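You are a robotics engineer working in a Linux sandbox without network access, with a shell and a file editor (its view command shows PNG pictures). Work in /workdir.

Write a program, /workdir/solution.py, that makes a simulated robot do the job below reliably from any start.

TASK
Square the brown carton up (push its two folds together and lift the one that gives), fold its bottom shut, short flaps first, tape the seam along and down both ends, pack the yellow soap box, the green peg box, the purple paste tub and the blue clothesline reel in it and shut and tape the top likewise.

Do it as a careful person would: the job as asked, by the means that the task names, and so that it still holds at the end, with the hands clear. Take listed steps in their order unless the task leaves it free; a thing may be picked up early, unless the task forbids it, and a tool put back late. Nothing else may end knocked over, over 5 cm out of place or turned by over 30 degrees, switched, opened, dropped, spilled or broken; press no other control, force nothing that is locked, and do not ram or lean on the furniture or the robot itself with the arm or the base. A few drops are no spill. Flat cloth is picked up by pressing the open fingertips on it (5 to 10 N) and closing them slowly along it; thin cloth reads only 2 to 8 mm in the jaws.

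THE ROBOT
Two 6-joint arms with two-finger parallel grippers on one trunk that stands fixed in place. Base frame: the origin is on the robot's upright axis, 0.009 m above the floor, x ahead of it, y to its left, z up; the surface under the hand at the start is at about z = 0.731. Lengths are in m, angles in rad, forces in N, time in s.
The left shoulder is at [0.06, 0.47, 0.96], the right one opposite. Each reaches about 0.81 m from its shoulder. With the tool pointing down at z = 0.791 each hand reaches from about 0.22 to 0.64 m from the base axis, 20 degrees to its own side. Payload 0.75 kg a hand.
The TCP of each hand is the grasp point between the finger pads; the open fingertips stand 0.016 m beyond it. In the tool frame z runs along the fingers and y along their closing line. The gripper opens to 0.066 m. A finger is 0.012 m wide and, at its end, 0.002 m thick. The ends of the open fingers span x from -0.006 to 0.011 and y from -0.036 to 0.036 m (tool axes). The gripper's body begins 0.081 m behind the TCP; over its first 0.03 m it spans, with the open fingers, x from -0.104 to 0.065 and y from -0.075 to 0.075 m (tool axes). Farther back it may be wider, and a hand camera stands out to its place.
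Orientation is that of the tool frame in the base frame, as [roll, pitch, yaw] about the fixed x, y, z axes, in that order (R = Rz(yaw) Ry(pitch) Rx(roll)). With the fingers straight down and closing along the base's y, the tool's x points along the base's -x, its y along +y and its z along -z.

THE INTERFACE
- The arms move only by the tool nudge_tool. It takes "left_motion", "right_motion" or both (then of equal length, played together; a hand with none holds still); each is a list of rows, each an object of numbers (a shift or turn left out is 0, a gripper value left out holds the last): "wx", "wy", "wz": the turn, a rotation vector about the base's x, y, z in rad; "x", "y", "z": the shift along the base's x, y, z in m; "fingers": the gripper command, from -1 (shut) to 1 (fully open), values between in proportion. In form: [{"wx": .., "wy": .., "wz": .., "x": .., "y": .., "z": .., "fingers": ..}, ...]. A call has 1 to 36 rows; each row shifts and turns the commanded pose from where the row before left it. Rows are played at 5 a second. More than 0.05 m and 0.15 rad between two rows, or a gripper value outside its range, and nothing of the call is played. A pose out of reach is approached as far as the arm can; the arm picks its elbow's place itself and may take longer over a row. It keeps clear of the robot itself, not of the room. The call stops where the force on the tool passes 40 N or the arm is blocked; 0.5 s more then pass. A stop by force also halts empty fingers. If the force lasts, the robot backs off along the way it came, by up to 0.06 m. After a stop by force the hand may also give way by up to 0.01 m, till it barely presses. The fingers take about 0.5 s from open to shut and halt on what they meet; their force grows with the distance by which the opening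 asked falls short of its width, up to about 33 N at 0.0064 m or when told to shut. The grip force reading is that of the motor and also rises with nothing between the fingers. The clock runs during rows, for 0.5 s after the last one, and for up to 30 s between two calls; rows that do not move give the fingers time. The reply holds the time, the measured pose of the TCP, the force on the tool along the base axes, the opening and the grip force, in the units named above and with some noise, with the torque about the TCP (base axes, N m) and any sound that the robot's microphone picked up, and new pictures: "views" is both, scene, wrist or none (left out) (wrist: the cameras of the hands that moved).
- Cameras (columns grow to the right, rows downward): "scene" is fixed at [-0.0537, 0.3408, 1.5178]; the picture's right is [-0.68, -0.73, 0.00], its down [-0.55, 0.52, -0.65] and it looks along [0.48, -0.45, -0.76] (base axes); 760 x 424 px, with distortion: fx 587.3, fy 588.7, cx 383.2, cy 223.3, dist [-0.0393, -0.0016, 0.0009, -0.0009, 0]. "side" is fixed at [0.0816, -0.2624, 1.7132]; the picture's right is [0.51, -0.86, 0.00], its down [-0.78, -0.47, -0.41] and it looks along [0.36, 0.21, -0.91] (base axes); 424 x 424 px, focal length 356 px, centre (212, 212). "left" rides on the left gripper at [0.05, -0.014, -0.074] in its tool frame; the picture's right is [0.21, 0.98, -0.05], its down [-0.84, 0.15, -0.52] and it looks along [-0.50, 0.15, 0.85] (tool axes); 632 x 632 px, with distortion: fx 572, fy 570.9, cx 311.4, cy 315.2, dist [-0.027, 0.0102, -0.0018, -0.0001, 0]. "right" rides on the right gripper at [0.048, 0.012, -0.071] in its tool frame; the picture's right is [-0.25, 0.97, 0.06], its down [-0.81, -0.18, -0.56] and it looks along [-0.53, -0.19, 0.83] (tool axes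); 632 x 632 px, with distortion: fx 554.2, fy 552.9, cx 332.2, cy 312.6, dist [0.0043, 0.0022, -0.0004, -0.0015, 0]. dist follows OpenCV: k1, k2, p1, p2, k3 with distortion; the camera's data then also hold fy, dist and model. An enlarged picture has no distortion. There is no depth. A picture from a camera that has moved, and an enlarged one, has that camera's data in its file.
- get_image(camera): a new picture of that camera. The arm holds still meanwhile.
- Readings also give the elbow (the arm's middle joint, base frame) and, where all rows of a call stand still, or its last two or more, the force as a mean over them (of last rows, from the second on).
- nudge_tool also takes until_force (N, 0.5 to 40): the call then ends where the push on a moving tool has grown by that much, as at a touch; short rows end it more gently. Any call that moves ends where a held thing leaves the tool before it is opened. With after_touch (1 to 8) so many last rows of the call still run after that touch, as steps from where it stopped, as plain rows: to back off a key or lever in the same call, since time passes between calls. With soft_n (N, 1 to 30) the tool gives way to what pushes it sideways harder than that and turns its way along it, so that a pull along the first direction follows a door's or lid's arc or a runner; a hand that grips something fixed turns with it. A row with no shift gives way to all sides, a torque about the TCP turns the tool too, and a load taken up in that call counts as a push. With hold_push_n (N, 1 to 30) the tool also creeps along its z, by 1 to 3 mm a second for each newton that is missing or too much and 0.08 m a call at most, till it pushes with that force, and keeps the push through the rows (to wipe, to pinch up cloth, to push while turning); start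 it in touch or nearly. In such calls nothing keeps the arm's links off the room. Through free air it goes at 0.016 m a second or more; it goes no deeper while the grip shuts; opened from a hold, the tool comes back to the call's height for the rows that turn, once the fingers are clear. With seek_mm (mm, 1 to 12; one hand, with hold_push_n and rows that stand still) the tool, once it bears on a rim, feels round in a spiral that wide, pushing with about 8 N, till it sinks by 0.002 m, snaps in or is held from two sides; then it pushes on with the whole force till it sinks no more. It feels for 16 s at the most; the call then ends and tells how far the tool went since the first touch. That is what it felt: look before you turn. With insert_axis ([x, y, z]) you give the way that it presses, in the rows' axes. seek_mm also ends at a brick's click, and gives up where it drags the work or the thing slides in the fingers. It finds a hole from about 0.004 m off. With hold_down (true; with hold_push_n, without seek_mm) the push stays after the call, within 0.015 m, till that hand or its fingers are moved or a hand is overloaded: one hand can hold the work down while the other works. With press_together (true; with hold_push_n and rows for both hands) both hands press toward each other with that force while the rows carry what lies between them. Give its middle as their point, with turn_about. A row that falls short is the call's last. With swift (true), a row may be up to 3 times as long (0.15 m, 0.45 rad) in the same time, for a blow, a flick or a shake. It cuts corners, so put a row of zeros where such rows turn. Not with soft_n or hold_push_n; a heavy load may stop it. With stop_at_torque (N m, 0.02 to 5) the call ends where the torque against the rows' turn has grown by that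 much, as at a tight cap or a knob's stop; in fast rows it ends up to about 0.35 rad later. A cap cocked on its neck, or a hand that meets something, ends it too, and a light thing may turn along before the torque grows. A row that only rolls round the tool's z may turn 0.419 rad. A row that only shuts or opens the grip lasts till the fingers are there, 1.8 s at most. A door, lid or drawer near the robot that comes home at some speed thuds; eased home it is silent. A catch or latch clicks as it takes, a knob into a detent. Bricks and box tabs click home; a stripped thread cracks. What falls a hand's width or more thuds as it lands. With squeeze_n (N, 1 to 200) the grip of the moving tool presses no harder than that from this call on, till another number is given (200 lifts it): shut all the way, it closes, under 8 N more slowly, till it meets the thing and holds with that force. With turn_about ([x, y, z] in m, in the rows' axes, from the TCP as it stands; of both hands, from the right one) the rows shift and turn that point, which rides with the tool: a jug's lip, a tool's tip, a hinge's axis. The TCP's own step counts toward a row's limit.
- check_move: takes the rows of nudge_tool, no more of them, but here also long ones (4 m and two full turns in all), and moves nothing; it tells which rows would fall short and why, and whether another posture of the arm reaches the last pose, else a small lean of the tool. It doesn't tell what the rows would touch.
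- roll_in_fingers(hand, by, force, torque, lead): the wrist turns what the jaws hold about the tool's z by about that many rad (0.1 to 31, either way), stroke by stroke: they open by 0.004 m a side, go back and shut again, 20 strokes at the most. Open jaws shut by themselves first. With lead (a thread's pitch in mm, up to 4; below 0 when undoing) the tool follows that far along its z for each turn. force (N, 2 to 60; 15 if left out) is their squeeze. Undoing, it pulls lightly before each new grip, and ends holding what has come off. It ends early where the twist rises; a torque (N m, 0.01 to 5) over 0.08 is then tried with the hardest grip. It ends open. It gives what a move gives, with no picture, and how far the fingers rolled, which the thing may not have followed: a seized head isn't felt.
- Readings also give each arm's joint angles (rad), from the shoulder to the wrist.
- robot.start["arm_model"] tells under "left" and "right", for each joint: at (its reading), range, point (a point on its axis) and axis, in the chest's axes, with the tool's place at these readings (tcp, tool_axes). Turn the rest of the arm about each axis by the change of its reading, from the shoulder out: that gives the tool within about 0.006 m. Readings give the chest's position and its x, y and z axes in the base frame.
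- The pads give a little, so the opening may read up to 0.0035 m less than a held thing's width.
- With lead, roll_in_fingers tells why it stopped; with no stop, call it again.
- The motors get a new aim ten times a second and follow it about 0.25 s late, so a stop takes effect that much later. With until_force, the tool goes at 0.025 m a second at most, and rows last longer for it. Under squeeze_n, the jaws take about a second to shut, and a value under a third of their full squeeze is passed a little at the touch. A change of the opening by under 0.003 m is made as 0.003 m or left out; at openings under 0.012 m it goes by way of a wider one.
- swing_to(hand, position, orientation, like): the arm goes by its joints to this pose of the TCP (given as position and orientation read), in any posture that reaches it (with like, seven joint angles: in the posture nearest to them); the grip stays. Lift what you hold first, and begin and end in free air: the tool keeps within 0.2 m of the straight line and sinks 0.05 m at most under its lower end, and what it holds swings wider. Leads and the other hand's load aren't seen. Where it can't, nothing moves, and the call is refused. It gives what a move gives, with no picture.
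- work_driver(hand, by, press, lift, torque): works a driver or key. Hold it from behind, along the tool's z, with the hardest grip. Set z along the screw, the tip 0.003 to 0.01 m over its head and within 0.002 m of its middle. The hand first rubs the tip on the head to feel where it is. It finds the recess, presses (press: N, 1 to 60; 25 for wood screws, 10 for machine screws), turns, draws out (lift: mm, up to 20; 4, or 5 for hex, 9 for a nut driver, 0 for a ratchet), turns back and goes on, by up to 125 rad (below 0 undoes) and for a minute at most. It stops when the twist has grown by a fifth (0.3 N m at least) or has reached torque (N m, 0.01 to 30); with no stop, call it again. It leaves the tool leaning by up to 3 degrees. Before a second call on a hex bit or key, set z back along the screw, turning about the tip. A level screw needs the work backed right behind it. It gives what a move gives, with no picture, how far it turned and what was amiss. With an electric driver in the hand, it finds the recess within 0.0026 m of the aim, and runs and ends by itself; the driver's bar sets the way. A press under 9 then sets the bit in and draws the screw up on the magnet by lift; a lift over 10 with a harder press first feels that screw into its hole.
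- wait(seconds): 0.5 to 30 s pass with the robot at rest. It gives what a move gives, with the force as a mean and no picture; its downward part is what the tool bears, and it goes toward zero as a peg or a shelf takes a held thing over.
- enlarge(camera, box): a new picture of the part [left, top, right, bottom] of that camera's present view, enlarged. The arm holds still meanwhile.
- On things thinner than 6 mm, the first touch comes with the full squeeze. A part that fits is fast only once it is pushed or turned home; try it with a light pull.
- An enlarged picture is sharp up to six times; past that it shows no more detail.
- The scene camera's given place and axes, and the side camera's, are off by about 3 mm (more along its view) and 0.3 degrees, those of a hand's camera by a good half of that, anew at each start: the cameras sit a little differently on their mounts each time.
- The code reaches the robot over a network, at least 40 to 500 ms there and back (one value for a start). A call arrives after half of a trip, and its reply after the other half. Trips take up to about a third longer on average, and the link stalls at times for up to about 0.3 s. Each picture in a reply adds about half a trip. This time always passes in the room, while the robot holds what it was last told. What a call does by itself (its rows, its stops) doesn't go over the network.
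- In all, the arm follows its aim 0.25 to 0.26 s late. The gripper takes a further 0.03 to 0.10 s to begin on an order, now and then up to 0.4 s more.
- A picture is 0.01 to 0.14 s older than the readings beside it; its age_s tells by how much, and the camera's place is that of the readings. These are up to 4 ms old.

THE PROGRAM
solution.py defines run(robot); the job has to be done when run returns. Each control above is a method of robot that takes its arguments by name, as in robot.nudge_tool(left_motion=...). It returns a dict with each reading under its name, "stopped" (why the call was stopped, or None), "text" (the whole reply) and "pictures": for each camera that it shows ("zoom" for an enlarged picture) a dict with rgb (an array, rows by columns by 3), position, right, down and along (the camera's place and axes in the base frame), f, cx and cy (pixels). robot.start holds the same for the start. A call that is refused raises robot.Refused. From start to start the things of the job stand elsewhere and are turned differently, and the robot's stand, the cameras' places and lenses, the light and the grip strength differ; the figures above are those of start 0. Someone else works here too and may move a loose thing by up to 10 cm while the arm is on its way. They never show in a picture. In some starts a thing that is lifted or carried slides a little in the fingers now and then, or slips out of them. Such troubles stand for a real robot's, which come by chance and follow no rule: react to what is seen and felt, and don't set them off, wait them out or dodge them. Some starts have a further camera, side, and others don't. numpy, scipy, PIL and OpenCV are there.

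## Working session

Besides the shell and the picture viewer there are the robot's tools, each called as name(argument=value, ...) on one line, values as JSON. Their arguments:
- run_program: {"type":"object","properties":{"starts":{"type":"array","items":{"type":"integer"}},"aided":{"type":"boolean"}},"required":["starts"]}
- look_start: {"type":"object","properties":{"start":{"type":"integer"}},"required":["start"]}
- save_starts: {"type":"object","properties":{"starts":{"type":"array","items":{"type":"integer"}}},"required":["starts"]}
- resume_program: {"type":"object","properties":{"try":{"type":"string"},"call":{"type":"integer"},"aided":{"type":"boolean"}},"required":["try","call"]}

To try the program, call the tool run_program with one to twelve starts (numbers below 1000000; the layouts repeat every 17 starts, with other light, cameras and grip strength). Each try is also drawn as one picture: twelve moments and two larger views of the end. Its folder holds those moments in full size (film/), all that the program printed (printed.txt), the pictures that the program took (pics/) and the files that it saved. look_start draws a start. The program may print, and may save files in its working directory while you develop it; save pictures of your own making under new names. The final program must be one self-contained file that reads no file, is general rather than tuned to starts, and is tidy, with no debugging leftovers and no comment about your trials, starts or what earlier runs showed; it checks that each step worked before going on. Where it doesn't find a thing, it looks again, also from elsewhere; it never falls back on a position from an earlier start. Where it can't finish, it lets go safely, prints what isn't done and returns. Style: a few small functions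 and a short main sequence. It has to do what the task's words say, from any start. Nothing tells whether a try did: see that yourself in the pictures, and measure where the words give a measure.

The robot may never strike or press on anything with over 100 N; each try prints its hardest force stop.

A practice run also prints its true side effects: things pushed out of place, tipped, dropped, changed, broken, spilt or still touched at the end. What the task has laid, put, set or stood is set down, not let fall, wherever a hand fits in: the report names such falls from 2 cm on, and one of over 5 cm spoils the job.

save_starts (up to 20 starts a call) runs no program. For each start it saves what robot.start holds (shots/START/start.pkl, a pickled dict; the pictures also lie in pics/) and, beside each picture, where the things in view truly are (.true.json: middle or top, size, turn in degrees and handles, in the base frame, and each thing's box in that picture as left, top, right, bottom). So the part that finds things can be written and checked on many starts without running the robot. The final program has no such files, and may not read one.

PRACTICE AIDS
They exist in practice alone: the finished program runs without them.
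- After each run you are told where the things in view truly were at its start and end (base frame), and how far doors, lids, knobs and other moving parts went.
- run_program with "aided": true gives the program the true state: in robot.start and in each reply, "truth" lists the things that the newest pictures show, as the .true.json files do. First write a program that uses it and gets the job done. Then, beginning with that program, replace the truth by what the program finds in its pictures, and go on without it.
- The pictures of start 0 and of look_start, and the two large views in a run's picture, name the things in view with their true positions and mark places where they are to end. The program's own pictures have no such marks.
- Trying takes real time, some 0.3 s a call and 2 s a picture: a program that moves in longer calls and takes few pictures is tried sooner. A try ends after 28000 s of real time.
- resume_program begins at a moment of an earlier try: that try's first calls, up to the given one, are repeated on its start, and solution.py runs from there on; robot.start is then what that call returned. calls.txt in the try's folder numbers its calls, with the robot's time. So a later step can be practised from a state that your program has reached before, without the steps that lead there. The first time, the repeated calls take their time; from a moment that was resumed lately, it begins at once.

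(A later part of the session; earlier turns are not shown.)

```bash
cd /workdir && cat dev/steps.py && cat dev/dbg.py && cat solution.py
```

```text
from dbg import *
I=np.interp; O=np.zeros(3); P=itertools.product
def outline(K,up=.088): return [block(K,(-.089,-.124,-.19),(.089,.124,up))]
def short_flap(K,s,a):
    """frame of the short flap at end s: z along the flap, y outward"""
    return K@pose(R=rot(Z,90-90*s))@pose((0,.12,-.004),rot(X,a))
def long_flap(K,s,a): return K@pose(R=rot(Z,-90*s))@pose((0,.085,0),rot(X,a))
def crease(m,K,s):
    def stroke(lean,tilt):
        R=rot(Y,-lean)@rot(X,s*tilt)@aim(90,90,90)
        return [K@tip_at((.024,s*(.122+y),z-.004),R) for y,z in [(0,.1),(-.008,.05),(-.013,.03),(-.019,.012),(-.019,-.002),(-.02,-.014),(-.02,-.023),(-.019,-.03),(-.016,-.033),(-.013,-.036),(-.013,-.038),(-.013,-.038),(-.022,-.025),(-.022,.1)]]
    st=m.goto('right',[(abs(t-5)/5,stroke(25,t)) for t in (5,15,-5)],outline(K),.066)
    m.move(dict(right=st[1:2])); m.follow(dict(right=st[2:6]))
    m.grip(dict(right=.044)); m.follow(dict(right=st[6:9])); m.grip(dict(right=.026)); m.follow(dict(right=st[9:-2])); m.box(tag='deep')
    for i in (0,1): m.call('wait',seconds=30)
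    m.grip(dict(right=.066)); m.move(dict(right=st[-2:-1]),push=dict(right=O)); m.move(dict(right=st[-1:]))
ROLLER=vec(.2345,-.0335,-.001)
GUN_BALLS=np.array([[x,0,0,.018] for x in (-.05,-.02,.01)]+[[.125+.03*np.cos(a),.025+.03*np.sin(a),0,.034] for a in np.arange(6)*np.pi/3]+[[.19,-.015,0,.03],[.228,-.025,0,.03]])
def gun_frame(m,cam='side'):
    if cam: m.pic(cam)
    t=m.T['red tape gun']; return pose(t['handles'][0],rot(Z,t['yaw']))
def gun_block(G): return [block(G,(-.06,-.015,-.03),(.07,.015,.015)),block(G,(.07,-.047,-.03),(.25,.082,.03))]
def carry_gun(m,held):
    a=m.arms['right']; m.mem['held']=held; Hi=np.linalg.inv(held)
    a.mass,a.mass_at,a.push_at=.4,place(Hi,(.12,.015,0)),place(Hi,ROLLER); a.load=np.c_[place(Hi,GUN_BALLS[:,:3]),GUN_BALLS[:,3]]
def gun_at(m,K,y,z,e,swing=0,x=0,lean=0):
    R=rot(Z,swing)@rot(Y,-lean)@rot(X,e)@np.array([-Y,Z,-X]).T
    return K@pose((x,y,z),R)@pose(-ROLLER)@m.mem['held']
def set_up(m,x,y,yaw):
    zt=m.mem['C'][2,3]; G=pose((-.0505,0,.087))@pose((-.068,0,0),aim(25,0,-90))
    Bt=lambda yaw,th,up: pose((x,y,zt+.1355+up),rot(Z,yaw)@rot(Y,th))
    m.move(dict(right=[Bt(yaw*d,87,.022)@G for d in (.5,1)]),.1); B2=Bt(yaw,86,.004); m.move(dict(right=[B2@G]),.05)
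    for i in range(3):
        B,a=m.box(quiet=True); B2=B2@pose((90.5-a)*.003*Y); m.move(dict(right=[B2@G]),.03)
    B2=pose(B2[:3,3]-.004*Z,Bt(yaw,90,0)[:3,:3]); m.move(dict(right=[B2@G]),.03)
    m.grip(dict(right=.05)); m.move(dict(right=[pose(.045*Z)@B2@pose((-.1185,0,.087),rot(Y,-25)@aim(25,0,-90))]),.1)
def roller(m,K):
    H=true_gun(m); G=np.linalg.inv(K)@m.measured('right')@np.linalg.inv(H)
    print('      roller',(place(G,ROLLER)*1e3).round(),'e',round(np.degrees(np.arctan2(-G[2,0],-G[1,0]))),'alpha',round(np.degrees(np.arctan2(H[0,2],-H[2,2]))),'twist',round(np.degrees(H[0,1]),1),'w',m.width('right'),'F',(K[:3,:3].T@m.force('right')).round())
def swept(m,h,poses):
    a=m.arms[h]; path=a.trace(fine({h:[a.tool()]+poses})[0][h],a.q)[::3]; c,r=a.balls(path)
    return c.reshape(1,-1,3),np.tile(r,len(c))-.01
def true_gun(m):
    t=m.T['red tape gun']; T=m.measured('right'); Gi=m.mem['held']@np.linalg.inv(T)
    if m.dry: return m.mem['held']
    h,c=place(Gi,t['handles'][0]),place(Gi,t['centre']); d=c-h-vec(.0936,.0165,0)
    D=pose(h,Rotation.from_rotvec((0,-d[2]/.0936,d[1]/.0936)).as_matrix())
    return np.linalg.inv(D)@m.mem['held']
GOODS=('yellow soap box','green peg box','purple paste tub','blue clothesline reel')
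def fold_short(m,K):
    st={}
    for h in HANDS:
        s=m.arms[h].side
        def stroke(turn,roll,steep):
            out=[]
            for a,off in [(0,.035),(0,.003)]+[(a,.003) for a in (0,8,16,24,32,40,50,60,70,80,90,96)]+[(75,.003),(50,.005),(40,.03)]:
                R=K[:3,:3]@aim(-90*s+turn,min(steep,28+.7*a),roll)
                out.append(tip_at(place(short_flap(K,s,a),(.038*s,off,.064))+R[:,1]*np.sign(R[2,1])*.02,R))
            return out
        st[h]=m.goto(h,[(abs(t)/20+(50-p)/10,stroke(t,r,p)) for t,r,p in P((0,-15,15),(90,-90),(35,))],outline(K),.04)
    m.move({h:st[h][1:2] for h in HANDS},.05); m.follow({h:st[h][2:8] for h in HANDS}); m.box(tag=40); m.follow({h:st[h][8:10] for h in HANDS}); m.box(tag=60); m.follow({h:st[h][10:-3] for h in HANDS}); m.box(tag=98)
    m.call('wait',seconds=20); h='right'
    m.move({h:st[h][-3:-1]},.05,push=dict(right=O)); m.move({h:st[h][-1:]},.05)
    m.move({h:[pose(K[:3,:3]@vec(0,-.03,.04))@m.tool(h)]})
def fold_long(m,K,h):
    s=m.arms[h].side
    def pinch(down,roll):
        T=pose(R=rot(Z,90))@tip_at((0,.097,.072-down*.0002),aim(-90,down,roll)); out=pose(-.05*Z); end=50 if s>0 else 68
        return [long_flap(K,s,0)@T@out]+[long_flap(K,s,a)@T for a in (0,10,20,30,40,50,60,70,78,80,end)]+[long_flap(K,s,end)@T@out]
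    st=m.goto(h,[(abs(d-10)/10,pinch(d,r)) for d,r in P((-10,0,10,20),(0,180))],outline(K),.04)
    m.follow({h:st[1:2]*2},3); m.grip({h:0}); m.box(tag='pinch')
    m.press({h:m.arms[h].push-2*Z})
    m.follow({h:st[2:6]},4); m.box(tag=40); m.follow({h:st[6:-2]},4); m.box(tag=80)
    return st[-2:]
def close_up(m,K):
    fold_short(m,K); crease(m,m.rim('rest'),-1)
    near=fold_long(m,m.rim('rest'),'right')
    m.move(dict(left=[pose(.02*Z)@m.tool('left'),pose(K[:3,:3]@vec(0,.13,.03))@m.tool('left')]),push=dict(left=O))
    far=fold_long(m,m.rim('rest'),'left')
    for i in (0,1): m.call('wait',seconds=30)
    m.move(dict(left=far[:1],right=near[:1]),.06,push=dict(left=O)); m.grip(dict(left=.03)); m.move(dict(left=far[1:]))
    K=m.rim('rest')
    def hold(turn,down):
        R=K[:3,:3]@aim(-90+turn,down,0)
        return [tip_at(place(K,(0,.07,z)),R) for z in (.1,.07,.06,.045,.03,.015,.006)]
    H=m.goto('left',[(abs(t)/10+abs(d-40)/10,hold(t,d)) for t,d in P((0,-15,15,-30),(25,33,40,50))],outline(K,.07),.066)
    m.follow(dict(left=H[1:5]),8); m.box(tag='half')
    m.press(dict(right=O)); m.grip(dict(right=.016)); m.move(dict(right=near[1:]),.06)
    m.follow(dict(left=H[5:]),10); m.press(dict(left=-10*Z)); m.box(tag='held')
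def take_gun(m,K):
    G=m.mem['gun']=gun_frame(m); R=rot(Y,-34)@aim(0,90)
    st=m.goto('right',[G@pose(p,R) for p in [(.046,0,.09),(.046,0,.0),(.046,0,-.005),(.046,0,.15)]],outline(K,.01)+gun_block(G),.042)
    m.follow(dict(right=st[1:2]*2),3); m.grip(dict(right=.033)); m.move(dict(right=st[2:3]),.025); m.grip(dict(right=0))
    carry_gun(m,pose((.036,0,-.010),rot(Y,-35.5)@aim(0,90)))
    m.move(dict(right=st[3:]),.08,push=dict(right=O))
def first_wall(e,w): return [(-.16,.035,e,w),(-.16,-.033,e,w)]+[(-.124,z,e,w) for z in (-.034+(80-e)*.0015,-.016,0)]+[(-.14,.024,e,w)]
def top_face(e): return [(y,z,I(y,(-.11,.0,.07,.124),(e,86,86,66)),0) for y,z in [(-.106,.028)]+[(y,.0145) for y in (-.106,-.07,-.035,0,.035,.07,.1,.124)]]
def last_wall(w,l):
    return [(y,z,e,w,.002*(w+2),l*(e<50)) for y,z,e in [(.134,.02,52),(.143,.002,37),(.125,.002,37),(.125,-.022,37),(.125,-.046,37),(.139,-.052,56),(.165,-.045,56),(.15,.06,75)]]
def tape(m,K):
    g=lambda pts: [gun_at(m,K,*p) for p in pts]
    def see(tag):
        if m.dry: return
        m.pic('side'); print(m.n,tag,end=''); roller(m,K)
    def lay(f,T): m.follow(dict(right=T),3,.04,K[:3,:3]@f); see('')
    def away():
        m.press(dict(left=O)); m.move(dict(left=[pose(.04*Z)@m.tool('left'),pose(K[:3,:3]@vec(.12,.15,.1))@m.tool('left')]))
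    def onward(cands):
        c,st,path=m.choose('right',cands,m.room(),from_here=True,enough=.01); print('onward',[i for i,x in enumerate(cands) if x[1] is st],round(c,2))
        return st
    def hold(y,turn,down,roll):
        R=K[:3,:3]@aim(-90+turn,down,roll); return [tip_at(place(K,(.066,y,z)),R) for z in (.03,.004)]
    st=m.goto('right',[((80-e)/3-w/6,g(first_wall(e,w))+g(top_face(74))) for e,w in P((80,76,72),(0,-4,-8,-12))],outline(K,.01))
    m.move(dict(right=st[1:2])); lay(6*Y,st[2:3]*2); lay(6*Y,st[3:5]); m.move(dict(right=st[5:6]),.05,push=dict(right=O))
    st=onward([((80-e)/6,g(top_face(e))) for e in (80,74,68)])
    m.follow(dict(right=st[:1]*2),3); see('air'); lay(-4.5*Z,st[1:2]*2); sink=pose(-m.lag('right')[2]*Z); print('sink',sink[2,3]); st=[sink@T for T in st]
    lay(-4.5*Z,st[2:4]); away(); lay(-4.5*Z,st[4:7])
    K=m.rim('top'); end=onward([(abs(w+2)/3+l/8,g(last_wall(w,l))) for w,l in P((-2,0,2,4,7),(0,5,10))])
    H=m.goto('left',[(abs(d-40)/20,hold(y,t,d,r)) for y,t,d,r in P((.09,.06,.03),(0,-15,-30),(20,30,45),(45,90,135))],outline(K,.005),.01,.025,swept(m,'right',st[7:]+end[:-1]))
    m.follow(dict(left=H[1:]),3); m.press(dict(left=m.arms['left'].push-14*Z))
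    lay(-4.5*Z,st[7:]); m.move(dict(right=end[:1]),.05,push=dict(right=O)); m.follow(dict(right=end[1:2]),2,.05); see('round')
    lay(-4.5*Y,end[2:3]*2); lay(-4.5*Y,end[3:5]); m.move(dict(right=end[5:6]),.05,push=dict(right=O)); m.move(dict(right=end[6:7]),.05); m.box(tag='last'); away()
    m.move(dict(right=end[7:]),.08)
def put_gun(m,K,G):
    H=m.mem['held']
    st=m.goto('right',[pose(z*Z)@G@H for z in (.08,.012,.005,-.002)],outline(K,.005))
    m.move(dict(right=st[1:2]),.06); m.follow(dict(right=st[2:]),2,.03)
    a=m.arms['right']; m.press(dict(right=-4*Z)); a.mass,a.push,a.push_at,a.load=0.,O,.016*Z,np.zeros((0,4))
    m.grip(dict(right=.042)); m.move(dict(right=[pose(G[:3,:3]@vec(-.01,0,.1))@m.tool('right')]))
def flip(m,K,x,y,yaw):
    zt=m.mem['C'][2,3]; A=K@pose(-.064*Z); E=pose((x,y,zt+.066),rot(Z,yaw)); mids=blend(A,E,np.linspace(0,1,7)); mids[:,2,3]=zt+.19
    def stroke(h,sense):
        s=m.arms[h].side; G=lambda out,tilt,roll: tip_at((0,s*(.122+out),0),aim(-90*s,tilt,roll)); r=180*sense
        return [pose(.08*Z)@A@G(.03,14,r),A@G(.03,14,r),A@G(0,14,r)]+[T@G(0,0 if sense else 7,r-sense*30*i) for i,T in enumerate(mids)]+[pose(.02*Z)@E@G(0,14,0),E@G(0,14,0),E@G(.025,14,0),pose(.1*Z)@E@G(.03,14,0)]
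    st={h:m.goto(h,[(0,stroke(h,r)) for r in senses],outline(K,.005),w,.015) for h,senses,w in (('left',[0],0),('right',[1,-1],.05))}
    m.move({h:st[h][1:2] for h in HANDS})
    m.follow({h:[blend(st[h][1],st[h][2],[.8])[0],st[h][2]] for h in HANDS},2); m.box(tag='at')
    sq=lambda T,f:{h:-m.arms[h].side*f*T[:3,1] for h in HANDS}
    m.press(sq(K,10))
    m.move({h:st[h][3:4] for h in HANDS},.06); m.box(tag='up')
    m.move({h:st[h][4:7] for h in HANDS},.08); m.box(tag='90')
    m.move({h:st[h][7:10] for h in HANDS},.08,push=sq(E,10)); m.box(tag='180')
    m.move({h:st[h][10:11] for h in HANDS},.08); m.box(tag='low')
    m.move({h:st[h][11:12] for h in HANDS},.03,push={h:f-2*Z for h,f in sq(E,10).items()}); m.box(tag='down')
    m.press(dict(left=O,right=O)); m.move({h:st[h][12:] for h in HANDS},.08); m.box(tag='free')
import pickle, os, json, time
from core import *
np.set_printoptions(precision=4,suppress=True,linewidth=220)
from lib import proj, rays, onz, imsave, load
class Dev(Motion):
    """Motion with logging, truth and resume state"""
    def __init__(s,robot,state=None):
        s.dry=type(robot).__name__=='Fake'; s.n=0; s.T={}; s.mem={}; s.verbose=True
        Motion.__init__(s,robot)
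        if state:
            import glob
            run,n=state; f=glob.glob(f'/workdir/runs/{run}*/st/{n}.pkl')[0]
            d=pickle.load(open(f,'rb')); s.n=d['n']; s.T=d['T']; s.mem=d['mem']
            for h in HANDS: s.arms[h].__dict__.update(d['arms'][h]); s.arms[h].sure=False
        else:
            for k in('scene','side'):
                c=robot.start['pictures'].get(k)
                if c: s.mem[k]={a:v for a,v in c.items() if a!='rgb'}; s.mem[k]['shape']=c['rgb'].shape[:2]
        s.upd(robot.start)
    def upd(s,r):
        for t in r.get('truth') or []: s.T[t.get('name','carton leaflet')]=dict(t,n=s.n)
    def save(s):
        os.makedirs('st',exist_ok=True)
        pickle.dump(dict(n=s.n,T=s.T,mem=s.mem,arms={h:a.__dict__ for h,a in s.arms.items()},reply={k:v for k,v in s.reply.items() if k!='pictures'}),open(f'st/{s.n}.pkl','wb'))
    def call(s,name,**k):
        r=Motion.call(s,name,**k); s.n+=1; s.upd(r); s.save()
        known=('stops so far','t:','left_','right_','chest','left joints allow','right joints allow')
        ex=[l for l in r['text'].split('\n') if l and not l.startswith(known)] if name not in('get_image','enlarge') else []
        if ex: print(f'[{s.n}]',' / '.join(e.split('; the commanded')[0][:150] for e in ex).replace('heard: ',''),end=' ' if len(ex)==1 and 'heard' in ex[0] else '\n')
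        return r
    def show(s,tag='',hands=HANDS):
        for h in hands:
            M=s.measured(h); T=s.tool(h)
            print(f'[{s.n}] t={s.reply["t"]:.0f} {tag} {h[0]} p',M[:3,3].round(3),'e',np.round((M[:3,3]-T[:3,3])*1e3),'r',np.round(np.degrees(rotvec(M[:3,:3]@T[:3,:3].T)),1),'F',s.force(h),'w',s.width(h))
    def pic(s,cam): return s.call('get_image',camera=cam)['pictures'][cam]
    def zoomat(s,cam,p,w=220):
        c=s.mem[cam]; H,W=c['shape']; h=w*H/W; u=proj(c,p)[0]; x=np.clip(u[0]-w/2,0,W-w); y=np.clip(u[1]-h/2,0,H-h)
        return s.call('enlarge',camera=cam,box=[int(v) for v in (x,y,x+w,y+h)])['pictures']['zoom']
    def carton(s,cam=None):
        if cam: s.pic(cam)
        o=[]
        for k,t in s.T.items():
            if t['n']!=s.n: continue
            if 'now' in t: o.append(f"{k[13:].replace(' flap','').replace(' bottom','B').replace(' top','T').replace(' wall','W')}={t['now']:.0f}")
            elif k in('brown carton',): o.append(f" c:{t.get('centre',t.get('top'))} y{t['yaw']} t{t.get('tilt')}")
        print('    ',s.n,' '.join(sorted(o)))
    def sync(s):
        for h,a in s.arms.items():
            T=a.tool(a.q-a.offset-a.droop(a.q))
            s.call('swing_to',hand=h,position=list(map(float,T[:3,3])),orientation=list(map(float,Rotation.from_matrix(T[:3,:3]).as_euler('xyz'))),like=list(map(float,np.insert(a.q*a.signs,2,0))))
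            a.sent=T
    def room(s):
        """obstacles from truth"""
        zt=s.mem.setdefault('zt',s.T['brown carton']['foot_top_z'][0])
        B=[block(np.eye(4),(0,-1.2,zt-.2),(1.5,1.2,zt)),block(np.eye(4),(-.3,-.62,.5),(.178,.62,.835))]
        for k in('yellow soap box','green peg box','purple paste tub','blue clothesline reel','goods board'):
            if k in s.T: t=s.T[k]; B.append((pose(t['centre'],rot(Z,t['yaw'])),vec(*t['size'])/2))
        if 'carton leaflet' not in s.T:
            c=s.T['brown carton']; s.T['carton leaflet']=dict(centre=vec(*c['centre'])+rot(Z,c['yaw']+90)@vec(.3,-.12,0),yaw=c['yaw'],size=[.42,.193,.265],n=-1)
        t=s.T['carton leaflet']; L=pose((*t['centre'][:2],zt),rot(Z,(t['yaw']+180)%180-90))
        B.append(block(L@pose((-t['size'][1]/2,0,0),rot(Y,np.degrees(np.arctan2(.14,.265)))),(0,-.21,0),(.02,.21,.3)))
        return B
    def goto(s,h,cands,extra=(),opening=None,enough=.0,other=None):
        """cands: pose | stroke | list of (cost,stroke)"""
        if isinstance(cands,np.ndarray): cands=[cands]
        if isinstance(cands[0],np.ndarray): cands=[(0,cands)]
        c,st,path=s.choose(h,cands,s.room(),opening,other,enough)
        if path is None:
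            for c,st in cands[:2]: print(s.arms[h].postures(np.array(st))[:,0].round(2))
            raise Failed('unreachable '+h)
        if s.dry: print('   goto',h,'cand',[i for i,x in enumerate(cands) if x[1] is st],'cost',round(c,2),path[0].round(2),path[-1].round(2),'gap',gap(s.arms[h].balls(path,opening),s.room(),other).min().round(3))
        if opening is not None and opening!=s.arms[h].opening: s.grip({h:opening})
        s.travel(h,path[0],s.room()+list(extra)); return st
    def offsets(s,left,right):
        for h,o in (('left',left),('right',right)): s.arms[h].offset=np.radians(o); s.arms[h].q=s.joints(h)
    def resync(s,h):
        Motion.resync(s,h)
        if s.n: s.save()
    def tips(s,C):
        I=np.linalg.inv(C); return ' '.join(f"{h[0]}{(place(I@s.measured(h),(0,0,.016))*1e3).round()} P{(I[:3,:3]@s.arms[h].push).round()+0}" for h in HANDS).replace('. ',' ').replace('.]',']')
    def box(s,cam='side',tag='',quiet=False):
        """true box frame (x to top flaps, y to left wall, z to back wall; origin centre), wall angle"""
        if cam: s.pic(cam)
        nm=max(t['n'] for k,t in s.T.items() if k.startswith('brown'))
        T={k[13:]:t for k,t in s.T.items() if k.startswith('brown') and t['n']==nm}
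        a=next((180-T[k]['now'] if k[0]=='b' else T[k]['now'] for k in('back wall','left wall','right wall') if k in T),s.mem.get('a',90))
        d=.17*vec(0,-np.cos(np.radians(a)),np.sin(np.radians(a))); mid=dict(front=-d/2,back=d/2,left=.12*Y,right=-.12*Y); A=[];B=[]
        for w,c in mid.items():
            for e,sg in(('top',1),('bottom',-1)):
                k=f'{w} {e} flap'
                if k in T: A.append(c+X*sg*(.0505 if w in('front','back') else .0465)); B.append(T[k]['pivot'])
        if '' in T: A.append(-d/2-.002*Z); B.append(T['']['centre'])
        A=np.array(A);B=np.array(B); R=Rotation.align_vectors(B-B.mean(0),A-A.mean(0))[0].as_matrix(); M=pose(B.mean(0)-R@A.mean(0),R)
        yaw=np.degrees(np.arctan(-R[0,1]/R[1,1])); s.mem['a']=a; fl=lambda e:' '.join(f"{w[0]}{T[f'{w} {e} flap']['now']:.0f}" for w in mid if f'{w} {e} flap' in T)
        if not quiet and s.verbose: print('  ',s.n,tag,'a',round(a,1),(M[:3,3]*1e3).round().astype(int),f'yaw{yaw:.0f} tilt{np.degrees(np.arccos(min(1,abs(R[2,0])))):.0f}',*([] if all(abs(t['now'])<2 for k,t in T.items() if 'flap' in k) else ['B:',fl('bottom'),'T:',fl('top')]),'|',s.tips(pose(M[:3,3]+.0505*Z,rot(Z,yaw))))
        return M,a
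    def stand(s,tag='',cam='side',guess=None):
        """frame of standing box: origin on table, y along length (to the left), z up"""
        if s.dry:
            if guess is not None: s.guess=guess
            if hasattr(s,'guess'): return s.guess
        B,a=s.box(cam,tag); y=B[:3,1]*np.sign(B[1,1]); return pose((B[0,3],B[1,3],s.mem['C'][2,3]),rot(Z,np.degrees(np.arctan2(-y[0],y[1]))))
    def rim(s,tag='',guess=None,cam='side'):
        """frame at the centre of the upper opening (long hinge level)"""
        if s.dry:
            if guess is not None: s.guess=guess
            if hasattr(s,'guess'): return s.guess
        B,a=s.box(cam,tag); y=B[:3,1]*np.sign(B[1,1]); return pose(B[:3,3]+.0505*Z,rot(Z,np.degrees(np.arctan2(-y[0],y[1]))))
    def move(s,strokes,*a,**k):
        try: return Motion.move(s,strokes,*a,**k)
        except Failed:
            for h,st in strokes.items(): print('DRY',h,s.arms[h].q.round(2)); print(s.arms[h].postures(np.array(st))[:,int(s.arms[h].q[4]<0)].round(2))
            raise
import sys; sys.path.insert(0,'/workdir/dev')
from steps import *
def run(robot):
    m=Dev(robot,('066',175))
    K=m.rim('free',guess=pose((.384,-.2,.9295),rot(Z,20)))
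    m.move(dict(right=[pose(K[:3,:3]@vec(0,-.02,.05))@m.tool('right')]))
    take_gun(m,K); tape(m,K)
    put_gun(m,K,pose((.04,-.16,0))@m.mem['gun'])
    K=m.rim('taped')
    for h in HANDS: s=m.arms[h].side; m.goto(h,K@pose((0,.19*s,-.02),aim(-90*s,0)),outline(K,.01),.066); m.pic(h)
    m.verbose=False; flip(m,K,.39,-.205,20); m.verbose=True; m.box()
```

```bash
cd /workdir; ls dev; ls runs | tail -20; cat dev/d
```

```text
__pycache__
calan.py
calfit.py
core.py
d
dbg.py
dq.py
dry.py
grid.py
lay.py
lib.py
m
mont.py
sagfit.py
steps.py
steps_old.py
050_start5
051_start5
052_start5
053_start5
054_start5
055_start5
056_start5
057_start5
058_start5
059_start5
060_start5
061_start5
062_start5
063_start5
064_start5
065_start5
066_start5
067_start5
068_start5
069_start5
#!/bin/bash
python3 /workdir/dev/dry.py "$@" 2>&1 | grep -i 'goto\|error\|fail\|nan\|solution.py\|^ *\[\|DRY' | cut -c1-200
```

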